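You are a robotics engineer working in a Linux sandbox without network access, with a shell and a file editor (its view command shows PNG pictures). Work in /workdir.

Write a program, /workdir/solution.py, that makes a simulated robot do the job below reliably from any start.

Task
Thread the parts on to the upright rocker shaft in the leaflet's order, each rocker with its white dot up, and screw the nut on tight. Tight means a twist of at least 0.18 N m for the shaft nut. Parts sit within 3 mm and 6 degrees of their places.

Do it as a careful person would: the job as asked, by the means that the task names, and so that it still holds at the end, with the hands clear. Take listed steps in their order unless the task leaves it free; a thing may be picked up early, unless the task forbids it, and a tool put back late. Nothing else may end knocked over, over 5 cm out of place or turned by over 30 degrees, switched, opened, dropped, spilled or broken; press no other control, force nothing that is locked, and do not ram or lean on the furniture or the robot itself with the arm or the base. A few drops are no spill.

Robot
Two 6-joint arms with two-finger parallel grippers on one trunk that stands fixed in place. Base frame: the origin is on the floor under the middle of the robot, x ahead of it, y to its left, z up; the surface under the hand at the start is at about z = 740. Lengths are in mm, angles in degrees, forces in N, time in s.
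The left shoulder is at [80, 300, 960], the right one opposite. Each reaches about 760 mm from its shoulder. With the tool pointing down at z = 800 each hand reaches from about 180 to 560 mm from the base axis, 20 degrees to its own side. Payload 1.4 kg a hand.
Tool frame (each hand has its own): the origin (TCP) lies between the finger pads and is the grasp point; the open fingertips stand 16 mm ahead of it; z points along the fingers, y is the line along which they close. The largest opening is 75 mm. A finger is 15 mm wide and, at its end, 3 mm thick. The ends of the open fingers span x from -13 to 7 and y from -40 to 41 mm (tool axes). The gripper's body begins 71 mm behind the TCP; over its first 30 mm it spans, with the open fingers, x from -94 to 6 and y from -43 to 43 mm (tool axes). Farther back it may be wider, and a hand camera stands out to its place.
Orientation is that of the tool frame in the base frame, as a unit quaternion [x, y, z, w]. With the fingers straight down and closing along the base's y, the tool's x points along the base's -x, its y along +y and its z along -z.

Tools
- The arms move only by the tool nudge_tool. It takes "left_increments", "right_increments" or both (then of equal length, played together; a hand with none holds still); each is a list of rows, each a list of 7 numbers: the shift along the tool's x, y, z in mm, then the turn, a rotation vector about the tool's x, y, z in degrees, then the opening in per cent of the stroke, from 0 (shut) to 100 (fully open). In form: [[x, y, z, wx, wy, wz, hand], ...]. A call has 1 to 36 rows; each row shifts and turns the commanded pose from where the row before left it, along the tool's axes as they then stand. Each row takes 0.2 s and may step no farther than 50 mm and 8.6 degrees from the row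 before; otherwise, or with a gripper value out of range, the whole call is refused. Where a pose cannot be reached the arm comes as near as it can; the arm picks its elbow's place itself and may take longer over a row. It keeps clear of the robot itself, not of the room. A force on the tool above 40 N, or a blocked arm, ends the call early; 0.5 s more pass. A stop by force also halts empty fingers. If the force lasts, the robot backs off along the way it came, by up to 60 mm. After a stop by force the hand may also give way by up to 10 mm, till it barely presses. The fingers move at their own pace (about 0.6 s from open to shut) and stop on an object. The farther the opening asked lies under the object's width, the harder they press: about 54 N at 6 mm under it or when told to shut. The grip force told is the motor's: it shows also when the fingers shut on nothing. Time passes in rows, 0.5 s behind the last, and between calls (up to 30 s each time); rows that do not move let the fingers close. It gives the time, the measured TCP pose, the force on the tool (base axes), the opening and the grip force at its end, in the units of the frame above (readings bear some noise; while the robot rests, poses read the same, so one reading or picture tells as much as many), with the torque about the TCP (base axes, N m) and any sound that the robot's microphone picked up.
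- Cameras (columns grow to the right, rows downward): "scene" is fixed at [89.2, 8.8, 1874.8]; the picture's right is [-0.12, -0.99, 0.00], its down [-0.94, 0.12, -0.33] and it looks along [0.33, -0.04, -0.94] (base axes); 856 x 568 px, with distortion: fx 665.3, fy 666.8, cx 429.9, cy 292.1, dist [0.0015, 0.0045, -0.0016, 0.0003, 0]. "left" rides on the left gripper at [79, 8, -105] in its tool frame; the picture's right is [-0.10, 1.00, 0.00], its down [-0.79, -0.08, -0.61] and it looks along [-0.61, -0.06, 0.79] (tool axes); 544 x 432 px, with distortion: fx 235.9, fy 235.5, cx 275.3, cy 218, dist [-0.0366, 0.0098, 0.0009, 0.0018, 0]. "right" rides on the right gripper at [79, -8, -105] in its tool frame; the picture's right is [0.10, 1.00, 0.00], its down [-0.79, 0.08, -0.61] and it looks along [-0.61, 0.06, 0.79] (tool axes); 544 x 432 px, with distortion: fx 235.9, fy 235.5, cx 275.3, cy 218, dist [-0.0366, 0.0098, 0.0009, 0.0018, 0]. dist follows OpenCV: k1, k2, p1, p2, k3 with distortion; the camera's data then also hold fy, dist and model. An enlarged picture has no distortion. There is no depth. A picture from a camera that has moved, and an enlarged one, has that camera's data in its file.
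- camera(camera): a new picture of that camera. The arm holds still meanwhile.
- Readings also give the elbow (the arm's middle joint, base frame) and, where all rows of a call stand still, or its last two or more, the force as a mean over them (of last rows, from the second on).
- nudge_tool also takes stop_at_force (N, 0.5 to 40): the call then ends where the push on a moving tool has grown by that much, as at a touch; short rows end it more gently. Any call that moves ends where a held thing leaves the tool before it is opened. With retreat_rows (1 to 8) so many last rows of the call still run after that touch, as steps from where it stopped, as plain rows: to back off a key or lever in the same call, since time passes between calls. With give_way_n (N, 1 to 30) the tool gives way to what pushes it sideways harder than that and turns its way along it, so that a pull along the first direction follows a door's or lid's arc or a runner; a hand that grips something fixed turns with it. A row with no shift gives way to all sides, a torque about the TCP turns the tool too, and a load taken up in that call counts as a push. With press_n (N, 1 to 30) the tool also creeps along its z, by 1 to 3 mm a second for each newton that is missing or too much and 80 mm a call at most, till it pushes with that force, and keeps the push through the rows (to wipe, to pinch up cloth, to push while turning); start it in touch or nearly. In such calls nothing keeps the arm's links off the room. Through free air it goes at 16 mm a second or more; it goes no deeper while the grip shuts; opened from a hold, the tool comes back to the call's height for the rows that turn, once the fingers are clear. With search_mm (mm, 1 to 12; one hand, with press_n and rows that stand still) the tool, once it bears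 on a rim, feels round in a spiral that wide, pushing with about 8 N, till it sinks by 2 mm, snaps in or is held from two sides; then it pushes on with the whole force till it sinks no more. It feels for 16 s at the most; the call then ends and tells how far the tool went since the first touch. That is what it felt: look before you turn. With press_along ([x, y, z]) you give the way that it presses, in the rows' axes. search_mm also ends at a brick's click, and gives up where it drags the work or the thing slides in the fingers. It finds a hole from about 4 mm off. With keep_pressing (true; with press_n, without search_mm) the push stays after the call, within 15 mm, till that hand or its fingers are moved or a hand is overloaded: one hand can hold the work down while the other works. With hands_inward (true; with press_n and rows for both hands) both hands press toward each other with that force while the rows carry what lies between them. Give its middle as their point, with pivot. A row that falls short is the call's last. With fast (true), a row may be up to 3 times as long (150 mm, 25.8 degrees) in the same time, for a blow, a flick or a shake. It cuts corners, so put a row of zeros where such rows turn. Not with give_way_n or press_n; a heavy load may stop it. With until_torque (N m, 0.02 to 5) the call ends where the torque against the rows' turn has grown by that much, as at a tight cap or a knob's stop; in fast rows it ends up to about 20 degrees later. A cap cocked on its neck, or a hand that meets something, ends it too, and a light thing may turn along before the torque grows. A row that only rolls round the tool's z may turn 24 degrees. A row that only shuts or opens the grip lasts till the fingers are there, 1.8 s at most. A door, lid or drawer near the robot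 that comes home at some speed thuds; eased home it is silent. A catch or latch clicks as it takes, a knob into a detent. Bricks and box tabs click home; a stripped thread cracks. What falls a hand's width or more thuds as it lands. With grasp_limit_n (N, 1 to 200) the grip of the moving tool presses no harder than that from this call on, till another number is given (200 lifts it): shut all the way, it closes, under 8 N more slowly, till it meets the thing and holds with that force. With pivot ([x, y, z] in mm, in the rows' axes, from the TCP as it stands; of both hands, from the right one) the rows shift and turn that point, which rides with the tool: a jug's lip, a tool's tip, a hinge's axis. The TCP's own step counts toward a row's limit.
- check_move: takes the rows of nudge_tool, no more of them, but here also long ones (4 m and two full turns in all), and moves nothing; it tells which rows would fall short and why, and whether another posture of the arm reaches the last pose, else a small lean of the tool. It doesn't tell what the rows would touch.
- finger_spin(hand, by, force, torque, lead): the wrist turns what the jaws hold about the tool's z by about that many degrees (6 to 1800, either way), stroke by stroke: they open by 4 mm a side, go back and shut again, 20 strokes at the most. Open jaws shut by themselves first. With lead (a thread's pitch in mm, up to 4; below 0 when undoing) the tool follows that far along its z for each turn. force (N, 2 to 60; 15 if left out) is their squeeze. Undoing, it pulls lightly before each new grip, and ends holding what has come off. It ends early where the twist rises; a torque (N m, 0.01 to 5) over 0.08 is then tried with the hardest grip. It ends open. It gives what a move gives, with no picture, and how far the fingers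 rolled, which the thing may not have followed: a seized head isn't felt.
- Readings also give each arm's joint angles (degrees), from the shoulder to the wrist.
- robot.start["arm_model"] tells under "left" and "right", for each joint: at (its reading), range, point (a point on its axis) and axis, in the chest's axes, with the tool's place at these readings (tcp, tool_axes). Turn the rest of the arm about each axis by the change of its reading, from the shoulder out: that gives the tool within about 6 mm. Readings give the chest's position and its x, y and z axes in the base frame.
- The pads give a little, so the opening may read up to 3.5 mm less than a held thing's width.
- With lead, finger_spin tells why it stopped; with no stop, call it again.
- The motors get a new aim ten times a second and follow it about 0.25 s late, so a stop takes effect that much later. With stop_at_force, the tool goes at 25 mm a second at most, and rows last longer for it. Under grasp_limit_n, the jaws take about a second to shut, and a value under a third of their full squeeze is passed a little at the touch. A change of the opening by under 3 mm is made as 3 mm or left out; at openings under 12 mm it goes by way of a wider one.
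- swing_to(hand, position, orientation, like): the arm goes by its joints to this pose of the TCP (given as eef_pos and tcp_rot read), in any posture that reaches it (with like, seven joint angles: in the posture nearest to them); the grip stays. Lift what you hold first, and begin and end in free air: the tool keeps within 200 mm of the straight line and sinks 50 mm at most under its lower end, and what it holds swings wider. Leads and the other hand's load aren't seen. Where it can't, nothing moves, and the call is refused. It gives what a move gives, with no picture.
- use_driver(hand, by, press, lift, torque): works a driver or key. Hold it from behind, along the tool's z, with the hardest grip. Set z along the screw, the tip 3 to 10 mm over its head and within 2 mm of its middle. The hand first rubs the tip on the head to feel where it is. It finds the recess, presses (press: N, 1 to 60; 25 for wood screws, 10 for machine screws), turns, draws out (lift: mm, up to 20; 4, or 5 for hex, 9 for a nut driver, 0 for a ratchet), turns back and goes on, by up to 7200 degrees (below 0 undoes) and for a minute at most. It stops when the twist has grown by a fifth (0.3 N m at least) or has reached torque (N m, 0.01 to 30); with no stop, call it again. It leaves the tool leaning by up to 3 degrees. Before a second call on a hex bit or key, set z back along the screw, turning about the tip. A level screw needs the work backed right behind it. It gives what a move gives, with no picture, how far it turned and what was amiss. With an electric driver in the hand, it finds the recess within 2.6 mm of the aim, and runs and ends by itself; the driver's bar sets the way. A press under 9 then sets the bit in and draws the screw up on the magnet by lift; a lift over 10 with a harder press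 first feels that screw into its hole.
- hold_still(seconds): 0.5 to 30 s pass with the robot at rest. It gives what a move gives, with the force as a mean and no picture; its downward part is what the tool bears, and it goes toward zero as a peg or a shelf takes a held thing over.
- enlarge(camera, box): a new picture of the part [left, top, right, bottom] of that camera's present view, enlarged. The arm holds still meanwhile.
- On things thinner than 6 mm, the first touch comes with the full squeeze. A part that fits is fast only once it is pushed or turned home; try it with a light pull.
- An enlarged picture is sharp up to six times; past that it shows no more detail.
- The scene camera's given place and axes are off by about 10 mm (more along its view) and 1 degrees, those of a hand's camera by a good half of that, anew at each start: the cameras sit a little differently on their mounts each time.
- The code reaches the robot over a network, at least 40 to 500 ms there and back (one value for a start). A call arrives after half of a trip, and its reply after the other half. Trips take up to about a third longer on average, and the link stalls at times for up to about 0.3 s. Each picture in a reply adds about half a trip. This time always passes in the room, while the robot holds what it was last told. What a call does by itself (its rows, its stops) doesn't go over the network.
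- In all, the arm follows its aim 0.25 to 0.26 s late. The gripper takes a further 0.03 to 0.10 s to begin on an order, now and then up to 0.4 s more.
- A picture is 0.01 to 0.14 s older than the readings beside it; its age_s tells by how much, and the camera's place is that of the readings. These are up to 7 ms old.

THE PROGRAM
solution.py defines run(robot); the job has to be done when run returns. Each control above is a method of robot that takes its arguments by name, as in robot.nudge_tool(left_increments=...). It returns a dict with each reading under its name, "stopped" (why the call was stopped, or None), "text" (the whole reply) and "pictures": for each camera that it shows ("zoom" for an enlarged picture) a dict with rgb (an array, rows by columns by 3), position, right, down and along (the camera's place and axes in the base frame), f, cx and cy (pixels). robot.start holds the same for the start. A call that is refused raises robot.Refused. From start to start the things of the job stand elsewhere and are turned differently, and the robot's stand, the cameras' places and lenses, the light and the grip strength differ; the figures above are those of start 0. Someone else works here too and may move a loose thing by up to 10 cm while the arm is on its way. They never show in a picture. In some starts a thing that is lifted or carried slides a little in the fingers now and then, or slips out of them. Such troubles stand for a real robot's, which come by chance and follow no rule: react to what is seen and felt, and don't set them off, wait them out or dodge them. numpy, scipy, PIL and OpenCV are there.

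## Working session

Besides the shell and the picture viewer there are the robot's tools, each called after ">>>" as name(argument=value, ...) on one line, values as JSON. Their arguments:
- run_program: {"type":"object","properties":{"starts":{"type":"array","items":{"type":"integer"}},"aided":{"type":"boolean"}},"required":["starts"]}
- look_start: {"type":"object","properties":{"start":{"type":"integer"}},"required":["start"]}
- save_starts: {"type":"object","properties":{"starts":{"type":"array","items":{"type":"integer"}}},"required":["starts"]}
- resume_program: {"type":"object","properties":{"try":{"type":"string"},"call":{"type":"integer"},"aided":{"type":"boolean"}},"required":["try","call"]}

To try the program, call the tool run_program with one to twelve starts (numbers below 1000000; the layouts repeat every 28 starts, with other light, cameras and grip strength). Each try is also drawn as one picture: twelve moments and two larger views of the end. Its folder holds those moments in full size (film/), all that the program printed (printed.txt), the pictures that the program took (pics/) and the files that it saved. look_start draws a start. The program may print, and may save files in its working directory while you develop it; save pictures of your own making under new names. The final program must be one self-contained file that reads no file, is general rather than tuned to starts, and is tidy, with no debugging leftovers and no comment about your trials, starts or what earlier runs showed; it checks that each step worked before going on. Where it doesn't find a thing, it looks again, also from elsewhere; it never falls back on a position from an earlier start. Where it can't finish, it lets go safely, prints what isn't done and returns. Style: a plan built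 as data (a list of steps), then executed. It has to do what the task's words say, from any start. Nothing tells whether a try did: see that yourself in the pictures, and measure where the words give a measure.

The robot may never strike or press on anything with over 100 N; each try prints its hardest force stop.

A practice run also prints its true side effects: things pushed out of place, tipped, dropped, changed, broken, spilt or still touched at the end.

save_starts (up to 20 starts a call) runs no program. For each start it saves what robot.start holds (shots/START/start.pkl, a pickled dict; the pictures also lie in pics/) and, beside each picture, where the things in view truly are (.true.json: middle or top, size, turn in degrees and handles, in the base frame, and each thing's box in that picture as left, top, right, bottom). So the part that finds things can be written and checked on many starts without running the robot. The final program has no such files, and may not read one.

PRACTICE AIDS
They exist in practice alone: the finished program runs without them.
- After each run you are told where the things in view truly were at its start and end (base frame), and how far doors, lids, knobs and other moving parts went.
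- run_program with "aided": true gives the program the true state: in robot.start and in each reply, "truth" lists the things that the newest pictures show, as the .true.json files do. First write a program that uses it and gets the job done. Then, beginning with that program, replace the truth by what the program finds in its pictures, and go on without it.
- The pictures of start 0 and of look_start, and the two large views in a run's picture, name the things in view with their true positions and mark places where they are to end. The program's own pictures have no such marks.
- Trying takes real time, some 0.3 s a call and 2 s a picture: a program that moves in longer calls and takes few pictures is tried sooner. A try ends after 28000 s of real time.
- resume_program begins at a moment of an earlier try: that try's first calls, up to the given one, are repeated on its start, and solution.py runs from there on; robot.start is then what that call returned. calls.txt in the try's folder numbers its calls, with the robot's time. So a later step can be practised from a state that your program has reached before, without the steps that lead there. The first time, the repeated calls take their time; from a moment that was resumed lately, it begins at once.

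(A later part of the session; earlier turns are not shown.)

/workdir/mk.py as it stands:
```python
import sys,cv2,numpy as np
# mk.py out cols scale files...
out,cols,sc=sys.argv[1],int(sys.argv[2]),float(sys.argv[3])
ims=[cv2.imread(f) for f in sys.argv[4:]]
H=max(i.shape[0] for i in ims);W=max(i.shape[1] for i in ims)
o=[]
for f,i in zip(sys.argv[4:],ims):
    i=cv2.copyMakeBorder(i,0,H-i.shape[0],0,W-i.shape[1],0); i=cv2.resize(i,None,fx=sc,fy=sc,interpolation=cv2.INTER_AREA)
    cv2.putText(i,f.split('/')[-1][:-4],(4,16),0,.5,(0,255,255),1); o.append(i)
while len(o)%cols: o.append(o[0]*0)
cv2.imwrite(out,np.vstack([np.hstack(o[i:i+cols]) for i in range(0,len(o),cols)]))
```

View /workdir/view/a.png

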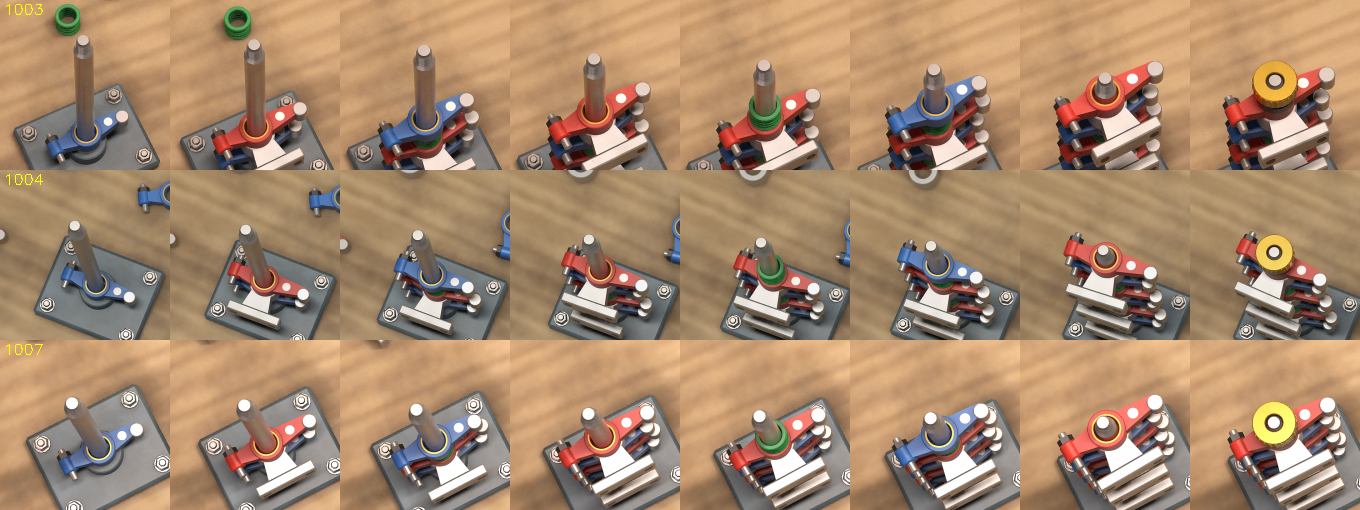

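>>> run_program(starts=[1011,1012,1013,1014,1015,1016,1017,1018,1019,1020,1021,1022])

```text
start 1011: the program ran to its end; ended at 1459 s after 663 calls; force stops 0; side effects: none; picture: runs/076_start1011/film.png
truly, at the start (base frame, mm): inlet rocker middle [277.0, 207.0, 747.0], turned -75.0 degrees; shaft pedestal middle [655.0, 350.0, 749.0], turned 11.0 degrees; exhaust rocker middle [296.0, -23.0, 747.0], turned -17.0 degrees; spacer spring middle [561.0, 93.0, 750.0], turned 175.0 degrees; inlet rocker middle [338.0, 370.0, 747.0], turned 25.0 degrees; shaft pedestal middle [409.0, -103.0, 749.0], turned 55.0 degrees; exhaust rocker middle [265.0, -105.0, 747.0], turned -51.0 degrees; spacer spring middle [507.0, 22.0, 750.0], turned 141.0 degrees; inlet rocker middle [573.0, 285.0, 747.0], turned 93.0 degrees; shaft pedestal middle [389.0, 284.0, 749.0], turned 100.0 degrees; exhaust rocker middle [337.0, 47.0, 747.0], turned 157.0 degrees; end collar middle [589.0, 381.0, 744.0], turned 14.0 degrees; shaft nut middle [488.0, -212.0, 747.0], turned -112.0 degrees; new nozzle middle [435.0, -230.0, 767.0], turned 90.0 degrees; new spacer middle [345.0, -230.0, 746.0], turned 90.0 degrees; sooty nozzle middle [545.0, -310.0, 767.0], turned 90.0 degrees
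truly, at the end (base frame, mm): inlet rocker middle [406.0, 138.0, 777.0], turned -88.0 degrees; shaft pedestal middle [396.0, 140.0, 925.0], turned -90.0 degrees; exhaust rocker middle [406.0, 136.0, 941.0], turned -90.0 degrees; spacer spring middle [405.0, 140.0, 826.0], turned 149.0 degrees; inlet rocker middle [406.0, 137.0, 843.0], turned -89.0 degrees; shaft pedestal middle [396.0, 140.0, 859.0], turned -90.0 degrees; exhaust rocker middle [406.0, 135.0, 875.0], turned -90.0 degrees; spacer spring middle [405.0, 140.0, 892.0], turned 76.0 degrees; inlet rocker middle [405.0, 137.0, 909.0], turned -90.0 degrees; shaft pedestal middle [396.0, 140.0, 793.0], turned -89.0 degrees; exhaust rocker middle [406.0, 136.0, 809.0], turned -90.0 degrees; end collar middle [405.0, 140.0, 952.0], turned -74.0 degrees; shaft nut middle [405.0, 140.0, 963.0], turned -100.0 degrees; scrap tray middle [405.0, -650.0, 755.0], turned -90.0 degrees
truly, parts that move: right spares cupboard door turns from 0 (shut) to 105 (open) degrees: 0 at the start, 0 to 0 on the way, 0 at the end

start 1012: the program ran to its end; ended at 1704 s after 707 calls; force stops 0; side effects: none; picture: runs/076_start1012/film.png
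truly, at the start (base frame, mm): inlet rocker middle [490.0, 239.0, 747.0], turned -82.0 degrees; shaft pedestal middle [535.0, 42.0, 749.0], turned 102.0 degrees; exhaust rocker middle [273.0, 112.0, 747.0], turned 20.0 degrees; spacer spring middle [563.0, 239.0, 750.0], turned 23.0 degrees; inlet rocker middle [458.0, 72.0, 747.0], turned -92.0 degrees; shaft pedestal middle [426.0, -29.0, 749.0], turned -101.0 degrees; exhaust rocker middle [474.0, -189.0, 747.0], turned 76.0 degrees; spacer spring middle [229.0, 314.0, 750.0], turned -19.0 degrees; inlet rocker middle [544.0, 109.0, 747.0], turned -170.0 degrees; shaft pedestal middle [330.0, 223.0, 749.0], turned -57.0 degrees; exhaust rocker middle [571.0, -174.0, 747.0], turned 127.0 degrees; end collar middle [336.0, -10.0, 744.0], turned 96.0 degrees; shaft nut middle [275.0, -58.0, 747.0], turned 142.0 degrees; new nozzle middle [435.0, -280.0, 767.0], turned 90.0 degrees; new spacer middle [345.0, -280.0, 746.0], turned 90.0 degrees; rusty spacer middle [535.0, -280.0, 746.0], turned 90.0 degrees
truly, at the end (base frame, mm): inlet rocker middle [406.0, 88.0, 777.0], turned -89.0 degrees; shaft pedestal middle [395.0, 90.0, 925.0], turned -90.0 degrees; exhaust rocker middle [406.0, 85.0, 875.0], turned -90.0 degrees; spacer spring middle [405.0, 90.0, 826.0], turned -32.0 degrees; inlet rocker middle [405.0, 88.0, 909.0], turned -92.0 degrees; shaft pedestal middle [396.0, 90.0, 793.0], turned -90.0 degrees; exhaust rocker middle [406.0, 86.0, 941.0], turned -90.0 degrees; inlet rocker middle [406.0, 88.0, 843.0], turned -90.0 degrees; shaft pedestal middle [395.0, 90.0, 859.0], turned -90.0 degrees; exhaust rocker middle [406.0, 86.0, 809.0], turned -91.0 degrees; end collar middle [405.0, 90.0,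 952.0], turned 74.0 degrees; shaft nut middle [405.0, 90.0, 963.0], turned 163.0 degrees; new spacer middle [345.0, -280.0, 746.0], turned 90.0 degrees; scrap tray middle [405.0, -700.0, 755.0], turned -90.0 degrees; right spares cupboard door middle [479.0, 738.0, 920.0], turned to 0.0 degrees (shut 0.0, open 105.0)
truly, parts that move: right spares cupboard door turns from 0 (shut) to 105 (open) degrees: 0 at the start, 0 to 0 on the way, 0 at the end

start 1013: the program ran to its end; ended at 1578 s after 681 calls; force stops 0; side effects: none; picture: runs/076_start1013/film.png
truly, at the start (base frame, mm): inlet rocker middle [507.0, 150.0, 747.0], turned -83.0 degrees; shaft pedestal middle [441.0, 193.0, 749.0], turned -119.0 degrees; exhaust rocker middle [558.0, -87.0, 747.0], turned 44.0 degrees; spacer spring middle [378.0, -4.0, 750.0], turned 160.0 degrees; inlet rocker middle [642.0, 117.0, 747.0], turned -8.0 degrees; shaft pedestal middle [491.0, -233.0, 749.0], turned 111.0 degrees; exhaust rocker middle [449.0, -42.0, 747.0], turned 154.0 degrees; spacer spring middle [726.0, 169.0, 750.0], turned 118.0 degrees; inlet rocker middle [674.0, -20.0, 747.0], turned 87.0 degrees; shaft pedestal middle [545.0, 280.0, 749.0], turned 27.0 degrees; exhaust rocker middle [447.0, -142.0, 747.0], turned 148.0 degrees; end collar middle [424.0, -249.0, 744.0], turned 153.0 degrees; shaft nut middle [454.0, 100.0, 747.0], turned -24.0 degrees; new spacer middle [495.0, -330.0, 746.0], turned 90.0 degrees; new nozzle middle [585.0, -330.0, 767.0], turned 90.0 degrees; rusty spacer middle [685.0, -330.0, 746.0], turned 90.0 degrees
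truly, at the end (base frame, mm): inlet rocker middle [556.0, 38.0, 777.0], turned -89.0 degrees; shaft pedestal middle [546.0, 40.0, 793.0], turned -90.0 degrees; exhaust rocker middle [556.0, 36.0, 940.0], turned -90.0 degrees; spacer spring middle [555.0, 40.0, 826.0], turned 172.0 degrees; inlet rocker middle [556.0, 38.0, 843.0], turned -90.0 degrees; shaft pedestal middle [546.0, 40.0, 859.0], turned -90.0 degrees; exhaust rocker middle [556.0, 36.0, 875.0], turned -89.0 degrees; spacer spring middle [555.0, 40.0, 892.0], turned 75.0 degrees; inlet rocker middle [556.0, 38.0, 909.0], turned -90.0 degrees; shaft pedestal middle [545.0, 40.0, 925.0], turned -91.0 degrees; exhaust rocker middle [556.0, 36.0, 809.0], turned -88.0 degrees; end collar middle [555.0, 40.0, 951.0], turned 152.0 degrees; shaft nut middle [555.0, 40.0, 962.0], turned -59.0 degrees
truly, parts that move: right spares cupboard door turns from 0 (shut) to 105 (open) degrees: 0 at the start, 0 to 0 on the way, 0 at the end

start 1014: the program ran to its end; ended at 1392 s after 625 calls; force stops 0; side effects: none; picture: runs/076_start1014/film.png
truly, at the start (base frame, mm): inlet rocker middle [494.0, 176.0, 747.0], turned 116.0 degrees; shaft pedestal middle [288.0, -48.0, 749.0], turned 166.0 degrees; exhaust rocker middle [287.0, 95.0, 747.0], turned 65.0 degrees; spacer spring middle [370.0, 191.0, 750.0], turned 145.0 degrees; inlet rocker middle [518.0, 50.0, 747.0], turned 46.0 degrees; shaft pedestal middle [257.0, -187.0, 749.0], turned 127.0 degrees; exhaust rocker middle [434.0, -175.0, 747.0], turned 17.0 degrees; spacer spring middle [597.0, -25.0, 750.0], turned 135.0 degrees; inlet rocker middle [311.0, 229.0, 747.0], turned -86.0 degrees; shaft pedestal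 middle [486.0, -102.0, 749.0], turned 163.0 degrees; exhaust rocker middle [389.0, -114.0, 747.0], turned 165.0 degrees; end collar middle [264.0, 275.0, 744.0], turned -10.0 degrees; shaft nut middle [549.0, -97.0, 747.0], turned -81.0 degrees; new nozzle middle [435.0, -330.0, 767.0], turned 90.0 degrees; new spacer middle [345.0, -330.0, 746.0], turned 90.0 degrees; rusty spacer middle [535.0, -330.0, 746.0], turned 90.0 degrees
truly, at the end (base frame, mm): inlet rocker middle [406.0, 38.0, 909.0], turned -89.0 degrees; shaft pedestal middle [396.0, 40.0, 793.0], turned -90.0 degrees; exhaust rocker middle [405.0, 35.0, 875.0], turned -90.0 degrees; spacer spring middle [405.0, 40.0, 826.0], turned 67.0 degrees; inlet rocker middle [406.0, 38.0, 843.0], turned -90.0 degrees; shaft pedestal middle [396.0, 40.0, 859.0], turned -90.0 degrees; exhaust rocker middle [406.0, 36.0, 941.0], turned -90.0 degrees; spacer spring middle [405.0, 40.0, 892.0], turned 131.0 degrees; inlet rocker middle [405.0, 38.0, 777.0], turned -89.0 degrees; shaft pedestal middle [396.0, 40.0, 925.0], turned -90.0 degrees; exhaust rocker middle [406.0, 36.0, 809.0], turned -88.0 degrees; end collar middle [405.0, 40.0, 952.0], turned -71.0 degrees; shaft nut middle [405.0, 40.0, 963.0], turned -83.0 degrees; new spacer middle [345.0, -330.0, 746.0], turned 90.0 degrees; right spares cupboard door middle [479.0, 688.0, 920.0], turned to 0.0 degrees (shut 0.0, open 105.0)
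truly, parts that move: right spares cupboard door turns from 0 (shut) to 105 (open) degrees: 0 at the start, 0 to 0 on the way, 0 at the end
thread on a spring: the spring is not where it lay

start 1015: the program ran to its end; ended at 1467 s after 670 calls; force stops 0; side effects: none; picture: runs/076_start1015/film.png
truly, at the start (base frame, mm): inlet rocker middle [312.0, -110.0, 747.0], turned 91.0 degrees; shaft pedestal middle [512.0, 102.0, 749.0], turned -69.0 degrees; exhaust rocker middle [376.0, -352.0, 747.0], turned 130.0 degrees; spacer spring middle [596.0, -223.0, 750.0], turned 17.0 degrees; inlet rocker middle [308.0, 29.0, 747.0], turned -92.0 degrees; shaft pedestal middle [572.0, -134.0, 749.0], turned -34.0 degrees; exhaust rocker middle [346.0, -211.0, 747.0], turned 88.0 degrees; spacer spring middle [518.0, -358.0, 750.0], turned 145.0 degrees; inlet rocker middle [384.0, -86.0, 747.0], turned -61.0 degrees; shaft pedestal middle [491.0, 12.0, 749.0], turned 101.0 degrees; exhaust rocker middle [474.0, -244.0, 747.0], turned -26.0 degrees; end collar middle [550.0, -263.0, 744.0], turned 75.0 degrees; shaft nut middle [390.0, -425.0, 747.0], turned -96.0 degrees; new spacer middle [395.0, -480.0, 746.0], turned 90.0 degrees; new nozzle middle [485.0, -480.0, 767.0], turned 90.0 degrees; rusty spacer middle [585.0, -480.0, 746.0], turned 90.0 degrees
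truly, at the end (base frame, mm): inlet rocker middle [455.0, -113.0, 909.0], turned -89.0 degrees; shaft pedestal middle [446.0, -110.0, 859.0], turned -89.0 degrees; exhaust rocker middle [456.0, -114.0, 809.0], turned -90.0 degrees; spacer spring middle [455.0, -110.0, 892.0], turned 14.0 degrees; inlet rocker middle [456.0, -113.0, 843.0], turned -89.0 degrees; shaft pedestal middle [446.0, -110.0, 793.0], turned -89.0 degrees; exhaust rocker middle [455.0, -114.0, 875.0], turned -89.0 degrees; spacer spring middle [455.0, -110.0, 826.0], turned 144.0 degrees; inlet rocker middle [456.0, -112.0, 777.0], turned -90.0 degrees; shaft pedestal middle [446.0, -110.0, 925.0], turned -90.0 degrees; exhaust rocker middle [456.0, -114.0, 941.0], turned -89.0 degrees; end collar middle [455.0, -110.0, 951.0], turned 66.0 degrees; shaft nut middle [455.0, -110.0, 962.0], turned -83.0 degrees; new spacer middle [395.0, -480.0, 746.0], turned 90.0 degrees; right spares cupboard door middle [529.0, 538.0, 920.0], turned to 0.0 degrees (shut 0.0, open 105.0)
truly, parts that move: right spares cupboard door turns from 0 (shut) to 105 (open) degrees: 0 at the start, 0 to 0 on the way, 0 at the end

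start 1016: the program ran to its end; ended at 1335 s after 618 calls; force stops 0; side effects: none; picture: runs/076_start1016/film.png
truly, at the start (base frame, mm): inlet rocker middle [261.0, 205.0, 747.0], turned 115.0 degrees; shaft pedestal middle [472.0, 262.0, 749.0], turned -10.0 degrees; exhaust rocker middle [414.0, -214.0, 747.0], turned -35.0 degrees; spacer spring middle [335.0, 227.0, 750.0], turned -108.0 degrees; inlet rocker middle [303.0, 315.0, 747.0], turned -32.0 degrees; shaft pedestal middle [556.0, -57.0, 749.0], turned 3.0 degrees; exhaust rocker middle [564.0, 59.0, 747.0], turned 118.0 degrees; spacer spring middle [298.0, 81.0, 750.0], turned 140.0 degrees; inlet rocker middle [397.0, -40.0, 747.0], turned -142.0 degrees; shaft pedestal middle [394.0, 335.0, 749.0], turned -38.0 degrees; exhaust rocker middle [506.0, 159.0, 747.0], turned 109.0 degrees; end collar middle [430.0, 201.0, 744.0], turned 180.0 degrees; shaft nut middle [293.0, -19.0, 747.0], turned 100.0 degrees; new nozzle middle [435.0, -280.0, 767.0], turned 90.0 degrees; new spacer middle [345.0, -280.0, 746.0], turned 90.0 degrees; rusty spacer middle [535.0, -280.0, 746.0], turned 90.0 degrees
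truly, at the end (base frame, mm): inlet rocker middle [405.0, 87.0, 909.0], turned -90.0 degrees; shaft pedestal middle [396.0, 90.0, 859.0], turned -90.0 degrees; exhaust rocker middle [406.0, 86.0, 809.0], turned -88.0 degrees; spacer spring middle [405.0, 90.0, 892.0], turned -127.0 degrees; inlet rocker middle [405.0, 88.0, 843.0], turned -88.0 degrees; shaft pedestal middle [396.0, 90.0, 925.0], turned -90.0 degrees; exhaust rocker middle [406.0, 86.0, 875.0], turned -90.0 degrees; spacer spring middle [405.0, 90.0, 826.0], turned 118.0 degrees; inlet rocker middle [406.0, 88.0, 777.0], turned -89.0 degrees; shaft pedestal middle [396.0, 90.0, 793.0], turned -90.0 degrees; exhaust rocker middle [406.0, 86.0, 941.0], turned -90.0 degrees; end collar middle [406.0, 90.0, 951.0], turned 111.0 degrees; shaft nut middle [405.0, 90.0, 962.0], turned 102.0 degrees; right spares cupboard door middle [479.0, 738.0, 920.0], turned to 0.0 degrees (shut 0.0, open 105.0); new spacer middle [345.0, -280.0, 746.0], turned 90.0 degrees; scrap tray middle [405.0, -700.0, 755.0], turned -90.0 degrees
truly, parts that move: right spares cupboard door turns from 0 (shut) to 105 (open) degrees: 0 at the start, 0 to 0 on the way, 0 at the end

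start 1017: the program ran to its end; ended at 1724 s after 649 calls; force stops 0; side effects: none; picture: runs/076_start1017/film.png
truly, at the start (base frame, mm): inlet rocker middle [436.0, -27.0, 747.0], turned -11.0 degrees; shaft pedestal middle [424.0, 88.0, 749.0], turned 128.0 degrees; exhaust rocker middle [302.0, -415.0, 747.0], turned -175.0 degrees; spacer spring middle [413.0, -231.0, 750.0], turned -126.0 degrees; inlet rocker middle [328.0, 109.0, 747.0], turned -30.0 degrees; shaft pedestal middle [530.0, -5.0, 749.0], turned -129.0 degrees; exhaust rocker middle [625.0, -350.0, 747.0], turned -175.0 degrees; spacer spring middle [275.0, -120.0, 750.0], turned 34.0 degrees; inlet rocker middle [433.0, -298.0, 747.0], turned 54.0 degrees; shaft pedestal middle [531.0, 105.0, 749.0], turned -73.0 degrees; exhaust rocker middle [260.0, -257.0, 747.0], turned -58.0 degrees; end collar middle [336.0, 9.0, 744.0], turned 131.0 degrees; shaft nut middle [498.0, -144.0, 747.0], turned 81.0 degrees; new nozzle middle [435.0, -480.0, 767.0], turned 90.0 degrees; new spacer middle [345.0, -480.0, 746.0], turned 90.0 degrees; rusty spacer middle [535.0, -480.0, 746.0], turned 90.0 degrees
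truly, at the end (base frame, mm): inlet rocker middle [405.0, -113.0, 777.0], turned -90.0 degrees; shaft pedestal middle [396.0, -111.0, 925.0], turned -85.0 degrees; exhaust rocker middle [406.0, -114.0, 941.0], turned -85.0 degrees; spacer spring middle [405.0, -110.0, 826.0], turned -135.0 degrees; inlet rocker middle [406.0, -113.0, 843.0], turned -88.0 degrees; shaft pedestal middle [396.0, -111.0, 793.0], turned -89.0 degrees; exhaust rocker middle [406.0, -114.0, 875.0], turned -88.0 degrees; spacer spring middle [405.0, -110.0, 892.0], turned -32.0 degrees; inlet rocker middle [406.0, -112.0, 909.0], turned -87.0 degrees; shaft pedestal middle [396.0, -111.0, 859.0], turned -88.0 degrees; exhaust rocker middle [406.0, -114.0, 809.0], turned -88.0 degrees; end collar middle [405.0, -110.0, 952.0], turned 70.0 degrees; shaft nut middle [405.0, -110.0, 971.0], turned 10.0 degrees; new spacer middle [345.0, -480.0, 746.0], turned 90.0 degrees; right spares cupboard door middle [479.0, 538.0, 920.0], turned to 0.0 degrees (shut 0.0, open 105.0); new nozzle middle [435.0, -480.0, 767.0], turned 90.0 degrees
truly, parts that move: right spares cupboard door turns from 0 (shut) to 105 (open) degrees: 0 at the start, 0 to 0 on the way, 0 at the end
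screw the nut on tight: the nut is not to be made out on the shaft
screw the nut on tight: the nut is not to be made out on the shaft
screw the nut on tight: the nut is not to be made out on the shaft
screw the nut on tight: the nut is not to be made out on the shaft
screw the nut on tight: the nut is not to be made out on the shaft
screw the nut on tight: the nut is not to be made out on the shaft
screw the nut on tight: the nut is not to be made out on the shaft
screw the nut on tight: the nut is not to be made out on the shaft
screw the nut on tight: the nut is not to be made out on the shaft
screw the nut on tight: the nut is not to be made out on the shaft
screw the nut on tight: the nut is not to be made out on the shaft
screw the nut on tight: the nut is not to be made out on the shaft
Not done: screw the nut on tight

start 1018: the program ran to its end; ended at 1460 s after 589 calls; force stops 0; side effects: none; picture: runs/076_start1018/film.png
truly, at the start (base frame, mm): inlet rocker middle [508.0, 92.0, 747.0], turned 22.0 degrees; shaft pedestal middle [382.0, 257.0, 749.0], turned -105.0 degrees; exhaust rocker middle [343.0, -222.0, 747.0], turned -54.0 degrees; spacer spring middle [262.0, -182.0, 750.0], turned -114.0 degrees; inlet rocker middle [618.0, 252.0, 747.0], turned 80.0 degrees; shaft pedestal middle [448.0, -141.0, 749.0], turned -173.0 degrees; exhaust rocker middle [318.0, -74.0, 747.0], turned 179.0 degrees; spacer spring middle [321.0, 97.0, 750.0], turned -11.0 degrees; inlet rocker middle [309.0, 167.0, 747.0], turned 20.0 degrees; shaft pedestal middle [548.0, 260.0, 749.0], turned -169.0 degrees; exhaust rocker middle [529.0, 163.0, 747.0], turned 180.0 degrees; end collar middle [521.0, -28.0, 744.0], turned -42.0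 degrees; shaft nut middle [531.0, -127.0, 747.0], turned 172.0 degrees; new nozzle middle [435.0, -330.0, 767.0], turned 90.0 degrees; new spacer middle [345.0, -330.0, 746.0], turned 90.0 degrees; rusty spacer middle [535.0, -330.0, 746.0], turned 90.0 degrees
truly, at the end (base frame, mm): inlet rocker middle [406.0, 38.0, 777.0], turned -90.0 degrees; shaft pedestal middle [395.0, 40.0, 793.0], turned -90.0 degrees; exhaust rocker middle [406.0, 35.0, 809.0], turned -90.0 degrees; spacer spring middle [405.0, 40.0, 892.0], turned -115.0 degrees; inlet rocker middle [405.0, 38.0, 909.0], turned -89.0 degrees; shaft pedestal middle [396.0, 40.0, 925.0], turned -90.0 degrees; exhaust rocker middle [405.0, 36.0, 875.0], turned -92.0 degrees; spacer spring middle [405.0, 40.0, 826.0], turned -38.0 degrees; inlet rocker middle [405.0, 38.0, 843.0], turned -90.0 degrees; shaft pedestal middle [395.0, 40.0, 859.0], turned -90.0 degrees; exhaust rocker middle [406.0, 36.0, 941.0], turned -91.0 degrees; end collar middle [405.0, 40.0, 952.0], turned -43.0 degrees; shaft nut middle [405.0, 40.0, 963.0], turned -172.0 degrees; new spacer middle [345.0, -330.0, 746.0], turned 90.0 degrees; right spares cupboard door middle [479.0, 688.0, 920.0], turned to 0.0 degrees (shut 0.0, open 105.0)
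truly, parts that move: right spares cupboard door turns from 0 (shut) to 105 (open) degrees: 0 at the start, 0 to 0 on the way, 0 at the end

start 1019: the program ran to its end; ended at 1379 s after 634 calls; force stops 0; side effects: none; picture: runs/076_start1019/film.png
truly, at the start (base frame, mm): inlet rocker middle [471.0, 7.0, 747.0], turned 122.0 degrees; shaft pedestal middle [595.0, -136.0, 749.0], turned -170.0 degrees; exhaust rocker middle [304.0, -100.0, 747.0], turned 69.0 degrees; spacer spring middle [411.0, 111.0, 750.0], turned -108.0 degrees; inlet rocker middle [541.0, 58.0, 747.0], turned -92.0 degrees; shaft pedestal middle [264.0, -229.0, 749.0], turned -111.0 degrees; exhaust rocker middle [561.0, -278.0, 747.0], turned -176.0 degrees; spacer spring middle [388.0, -363.0, 750.0], turned 52.0 degrees; inlet rocker middle [574.0, -53.0, 747.0], turned 101.0 degrees; shaft pedestal middle [483.0, -140.0, 749.0], turned 24.0 degrees; exhaust rocker middle [477.0, -275.0, 747.0], turned 120.0 degrees; end collar middle [380.0, -204.0, 744.0], turned 37.0 degrees; shaft nut middle [471.0, -358.0, 747.0], turned 24.0 degrees; new nozzle middle [435.0, -480.0, 767.0], turned 90.0 degrees; new spacer middle [345.0, -480.0, 746.0], turned 90.0 degrees; rusty spacer middle [535.0, -480.0, 746.0], turned 90.0 degrees
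truly, at the end (base frame, mm): inlet rocker middle [406.0, -112.0, 843.0], turned -89.0 degrees; shaft pedestal middle [396.0, -110.0, 859.0], turned -90.0 degrees; exhaust rocker middle [406.0, -114.0, 941.0], turned -90.0 degrees; spacer spring middle [405.0, -110.0, 826.0], turned 179.0 degrees; inlet rocker middle [405.0, -112.0, 777.0], turned -89.0 degrees; shaft pedestal middle [396.0, -110.0, 925.0], turned -90.0 degrees; exhaust rocker middle [406.0, -115.0, 809.0], turned -88.0 degrees; spacer spring middle [405.0, -110.0, 892.0], turned 30.0 degrees; inlet rocker middle [405.0, -112.0, 909.0], turned -91.0 degrees; shaft pedestal middle [396.0, -110.0, 793.0], turned -89.0 degrees; exhaust rocker middle [406.0, -114.0, 875.0], turned -90.0 degrees; end collar middle [405.0, -109.0, 952.0], turned -40.0 degrees; shaft nut middle [405.0, -110.0, 963.0], turned 67.0 degrees; new spacer middle [345.0, -480.0, 746.0], turned 90.0 degrees; right spares cupboard door middle [479.0, 538.0, 920.0], turned to 0.0 degrees (shut 0.0, open 105.0); new nozzle middle [435.0, -480.0, 767.0], turned 90.0 degrees
truly, parts that move: right spares cupboard door turns from 0 (shut) to 105 (open) degrees: 0 at the start, 0 to 0 on the way, 0 at the end

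start 1020: the program ran to its end; ended at 1416 s after 679 calls; force stops 0; side effects: none; picture: runs/076_start1020/film.png
truly, at the start (base frame, mm): inlet rocker middle [543.0, -93.0, 747.0], turned 30.0 degrees; shaft pedestal middle [558.0, 104.0, 749.0], turned 171.0 degrees; exhaust rocker middle [327.0, -83.0, 747.0], turned -66.0 degrees; spacer spring middle [249.0, 66.0, 750.0], turned -31.0 degrees; inlet rocker middle [443.0, 102.0, 747.0], turned -75.0 degrees; shaft pedestal middle [489.0, -304.0, 749.0], turned 135.0 degrees; exhaust rocker middle [339.0, -335.0, 747.0], turned 25.0 degrees; spacer spring middle [254.0, -44.0, 750.0], turned 167.0 degrees; inlet rocker middle [381.0, 158.0, 747.0], turned 102.0 degrees; shaft pedestal middle [302.0, 148.0, 749.0], turned -118.0 degrees; exhaust rocker middle [348.0, -179.0, 747.0], turned -163.0 degrees; end collar middle [481.0, -26.0, 744.0], turned -41.0 degrees; shaft nut middle [577.0, -237.0, 747.0], turned -178.0 degrees; new nozzle middle [435.0, -430.0, 767.0], turned 90.0 degrees; new spacer middle [345.0, -430.0, 746.0], turned 90.0 degrees; sooty nozzle middle [545.0, -510.0, 767.0], turned 90.0 degrees
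truly, at the end (base frame, mm): inlet rocker middle [406.0, -62.0, 843.0], turned -89.0 degrees; shaft pedestal middle [396.0, -61.0, 793.0], turned -88.0 degrees; exhaust rocker middle [406.0, -64.0, 809.0], turned -89.0 degrees; spacer spring middle [405.0, -60.0, 826.0], turned -117.0 degrees; inlet rocker middle [405.0, -62.0, 777.0], turned -89.0 degrees; shaft pedestal middle [396.0, -60.0, 925.0], turned -89.0 degrees; exhaust rocker middle [406.0, -64.0, 941.0], turned -89.0 degrees; spacer spring middle [405.0, -60.0, 892.0], turned 77.0 degrees; inlet rocker middle [405.0, -62.0, 909.0], turned -89.0 degrees; shaft pedestal middle [396.0, -60.0, 859.0], turned -89.0 degrees; exhaust rocker middle [406.0, -65.0, 875.0], turned -88.0 degrees; end collar middle [405.0, -60.0, 952.0], turned -155.0 degrees; shaft nut middle [405.0, -60.0, 963.0], turned -151.0 degrees; new spacer middle [345.0, -430.0, 746.0], turned 90.0 degrees; right spares cupboard door middle [479.0, 588.0, 920.0], turned to 0.0 degrees (shut 0.0, open 105.0); new nozzle middle [435.0, -430.0, 767.0], turned 90.0 degrees
truly, parts that move: right spares cupboard door turns from 0 (shut) to 105 (open) degrees: 0 at the start, 0 to 0 on the way, 0 at the end

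start 1021: the program ran to its end; ended at 1644 s after 734 calls; force stops 0; side effects: none; picture: runs/076_start1021/film.png
truly, at the start (base frame, mm): inlet rocker middle [316.0, 102.0, 747.0], turned 129.0 degrees; shaft pedestal middle [602.0, 298.0, 749.0], turned 81.0 degrees; exhaust rocker middle [400.0, -164.0, 747.0], turned -88.0 degrees; spacer spring middle [355.0, -11.0, 750.0], turned -56.0 degrees; inlet rocker middle [372.0, 235.0, 747.0], turned -57.0 degrees; shaft pedestal middle [486.0, 241.0, 749.0], turned 29.0 degrees; exhaust rocker middle [296.0, -185.0, 747.0], turned -167.0 degrees; spacer spring middle [272.0, 196.0, 750.0], turned -153.0 degrees; inlet rocker middle [583.0, 70.0, 747.0], turned -38.0 degrees; shaft pedestal middle [479.0, 317.0, 749.0], turned 105.0 degrees; exhaust rocker middle [549.0, -12.0, 747.0], turned 140.0 degrees; end collar middle [617.0, -83.0, 744.0], turned -93.0 degrees; shaft nut middle [338.0, -63.0, 747.0], turned -178.0 degrees; new nozzle middle [435.0, -280.0, 767.0], turned 90.0 degrees; new spacer middle [345.0, -280.0, 746.0], turned 90.0 degrees; rusty spacer middle [535.0, -280.0, 746.0], turned 90.0 degrees
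truly, at the end (base frame, mm): inlet rocker middle [406.0, 88.0, 909.0], turned -91.0 degrees; shaft pedestal middle [396.0, 90.0, 793.0], turned -89.0 degrees; exhaust rocker middle [406.0, 86.0, 809.0], turned -90.0 degrees; spacer spring middle [405.0, 90.0, 826.0], turned -74.0 degrees; inlet rocker middle [406.0, 88.0, 843.0], turned -90.0 degrees; shaft pedestal middle [396.0, 90.0, 925.0], turned -90.0 degrees; exhaust rocker middle [406.0, 86.0, 941.0], turned -90.0 degrees; spacer spring middle [406.0, 90.0, 892.0], turned 168.0 degrees; inlet rocker middle [405.0, 88.0, 777.0], turned -89.0 degrees; shaft pedestal middle [396.0, 90.0, 859.0], turned -89.0 degrees; exhaust rocker middle [405.0, 86.0, 875.0], turned -89.0 degrees; end collar middle [405.0, 90.0, 952.0], turned -88.0 degrees; shaft nut middle [405.0, 90.0, 963.0], turned -169.0 degrees; scrap tray middle [405.0, -700.0, 755.0], turned -90.0 degrees; new spacer middle [345.0, -280.0, 746.0], turned 90.0 degrees; right spares cupboard door middle [479.0, 738.0, 920.0], turned to 0.0 degrees (shut 0.0, open 105.0)
truly, parts that move: right spares cupboard door turns from 0 (shut) to 105 (open) degrees: 0 at the start, 0 to 0 on the way, 0 at the end
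thread on a pedestal: the pedestal is not where it lay

start 1022: the program ran to its end; ended at 1948 s after 777 calls; force stops 0; side effects: none; picture: runs/076_start1022/film.png
truly, at the start (base frame, mm): inlet rocker middle [425.0, 107.0, 747.0], turned -83.0 degrees; shaft pedestal middle [337.0, 206.0, 749.0], turned -60.0 degrees; exhaust rocker middle [534.0, -205.0, 747.0], turned 90.0 degrees; spacer spring middle [344.0, -184.0, 750.0], turned -28.0 degrees; inlet rocker middle [493.0, 160.0, 747.0], turned 56.0 degrees; shaft pedestal middle [532.0, -297.0, 749.0], turned 156.0 degrees; exhaust rocker middle [469.0, -164.0, 747.0], turned 67.0 degrees; spacer spring middle [314.0, 132.0, 750.0], turned 84.0 degrees; inlet rocker middle [619.0, -191.0, 747.0], turned -81.0 degrees; shaft pedestal middle [603.0, -111.0, 749.0], turned -89.0 degrees; exhaust rocker middle [333.0, -43.0, 747.0], turned 135.0 degrees; end collar middle [427.0, -335.0, 744.0], turned 37.0 degrees; shaft nut middle [502.0, 83.0, 747.0], turned -119.0 degrees; new spacer middle [395.0, -380.0, 746.0], turned 90.0 degrees; new nozzle middle [485.0, -380.0, 767.0], turned 90.0 degrees; rusty spacer middle [585.0, -380.0, 746.0], turned 90.0 degrees
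truly, at the end (base frame, mm): inlet rocker middle [455.0, -12.0, 777.0], turned -89.0 degrees; shaft pedestal middle [446.0, -10.0, 793.0], turned -91.0 degrees; exhaust rocker middle [456.0, -15.0, 809.0], turned -89.0 degrees; spacer spring middle [455.0, -10.0, 826.0], turned -20.0 degrees; inlet rocker middle [456.0, -13.0, 843.0], turned -90.0 degrees; shaft pedestal middle [446.0, -10.0, 925.0], turned -90.0 degrees; exhaust rocker middle [456.0, -14.0, 875.0], turned -90.0 degrees; spacer spring middle [456.0, -10.0, 892.0], turned 49.0 degrees; inlet rocker middle [456.0, -12.0, 909.0], turned -90.0 degrees; shaft pedestal middle [446.0, -10.0, 859.0], turned -90.0 degrees; exhaust rocker middle [456.0, -14.0, 941.0], turned -90.0 degrees; end collar middle [455.0, -10.0, 952.0], turned 6.0 degrees; shaft nut middle [455.0, -10.0, 963.0], turned -145.0 degrees; new spacer middle [395.0, -380.0, 746.0], turned 90.0 degrees
truly, parts that move: right spares cupboard door turns from 0 (shut) to 105 (open) degrees: 0 at the start, 0 to 0 on the way, 0 at the end
thread on a red exhaust rocker: the red exhaust rocker is not where it lay
thread on a red exhaust rocker: the right hand was stopped: stopped in row 7 (right hand): the held thing left the tool; the commanded pose is now the measured one
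thread on a red exhaust rocker: the left hand was stopped: stopped in row 7 (left hand): the held thing left the tool; the commanded pose is now the measured one
thread on a blue inlet rocker: the left hand was stopped: stopped in row 7 (left hand): the held thing left the tool; the commanded pose is now the measured one
```

```bash
cd /workdir; d=runs/076_start1017/pics; ls $d | grep png | tail -64 | head -20 | tr '\n' ' '; python3 mk.py view/a.png 4 0.5 $(ls $d/*zoom.png | tail -31 | head -12); grep -n enlarge runs/076_start1017/calls.txt | tail -28 | head -8
```

```text
599_scene.png 600_zoom.png 601_zoom.png 602_scene.png 603_zoom.png 606_zoom.png 609_scene.png 610_zoom.png 611_zoom.png 612_zoom.png 613_scene.png 614_zoom.png 617_zoom.png 620_scene.png 621_zoom.png 622_zoom.png 623_scene.png 624_zoom.png 627_zoom.png 630_scene.png 588:588 1469.8 s enlarge
592:592 1478.1 s enlarge
593:593 1490.0 s enlarge
595:595 1505.6 s enlarge
598:598 1513.5 s enlarge
602:602 1522.2 s enlarge
603:603 1534.2 s enlarge
605:605 1546.8 s enlarge
```

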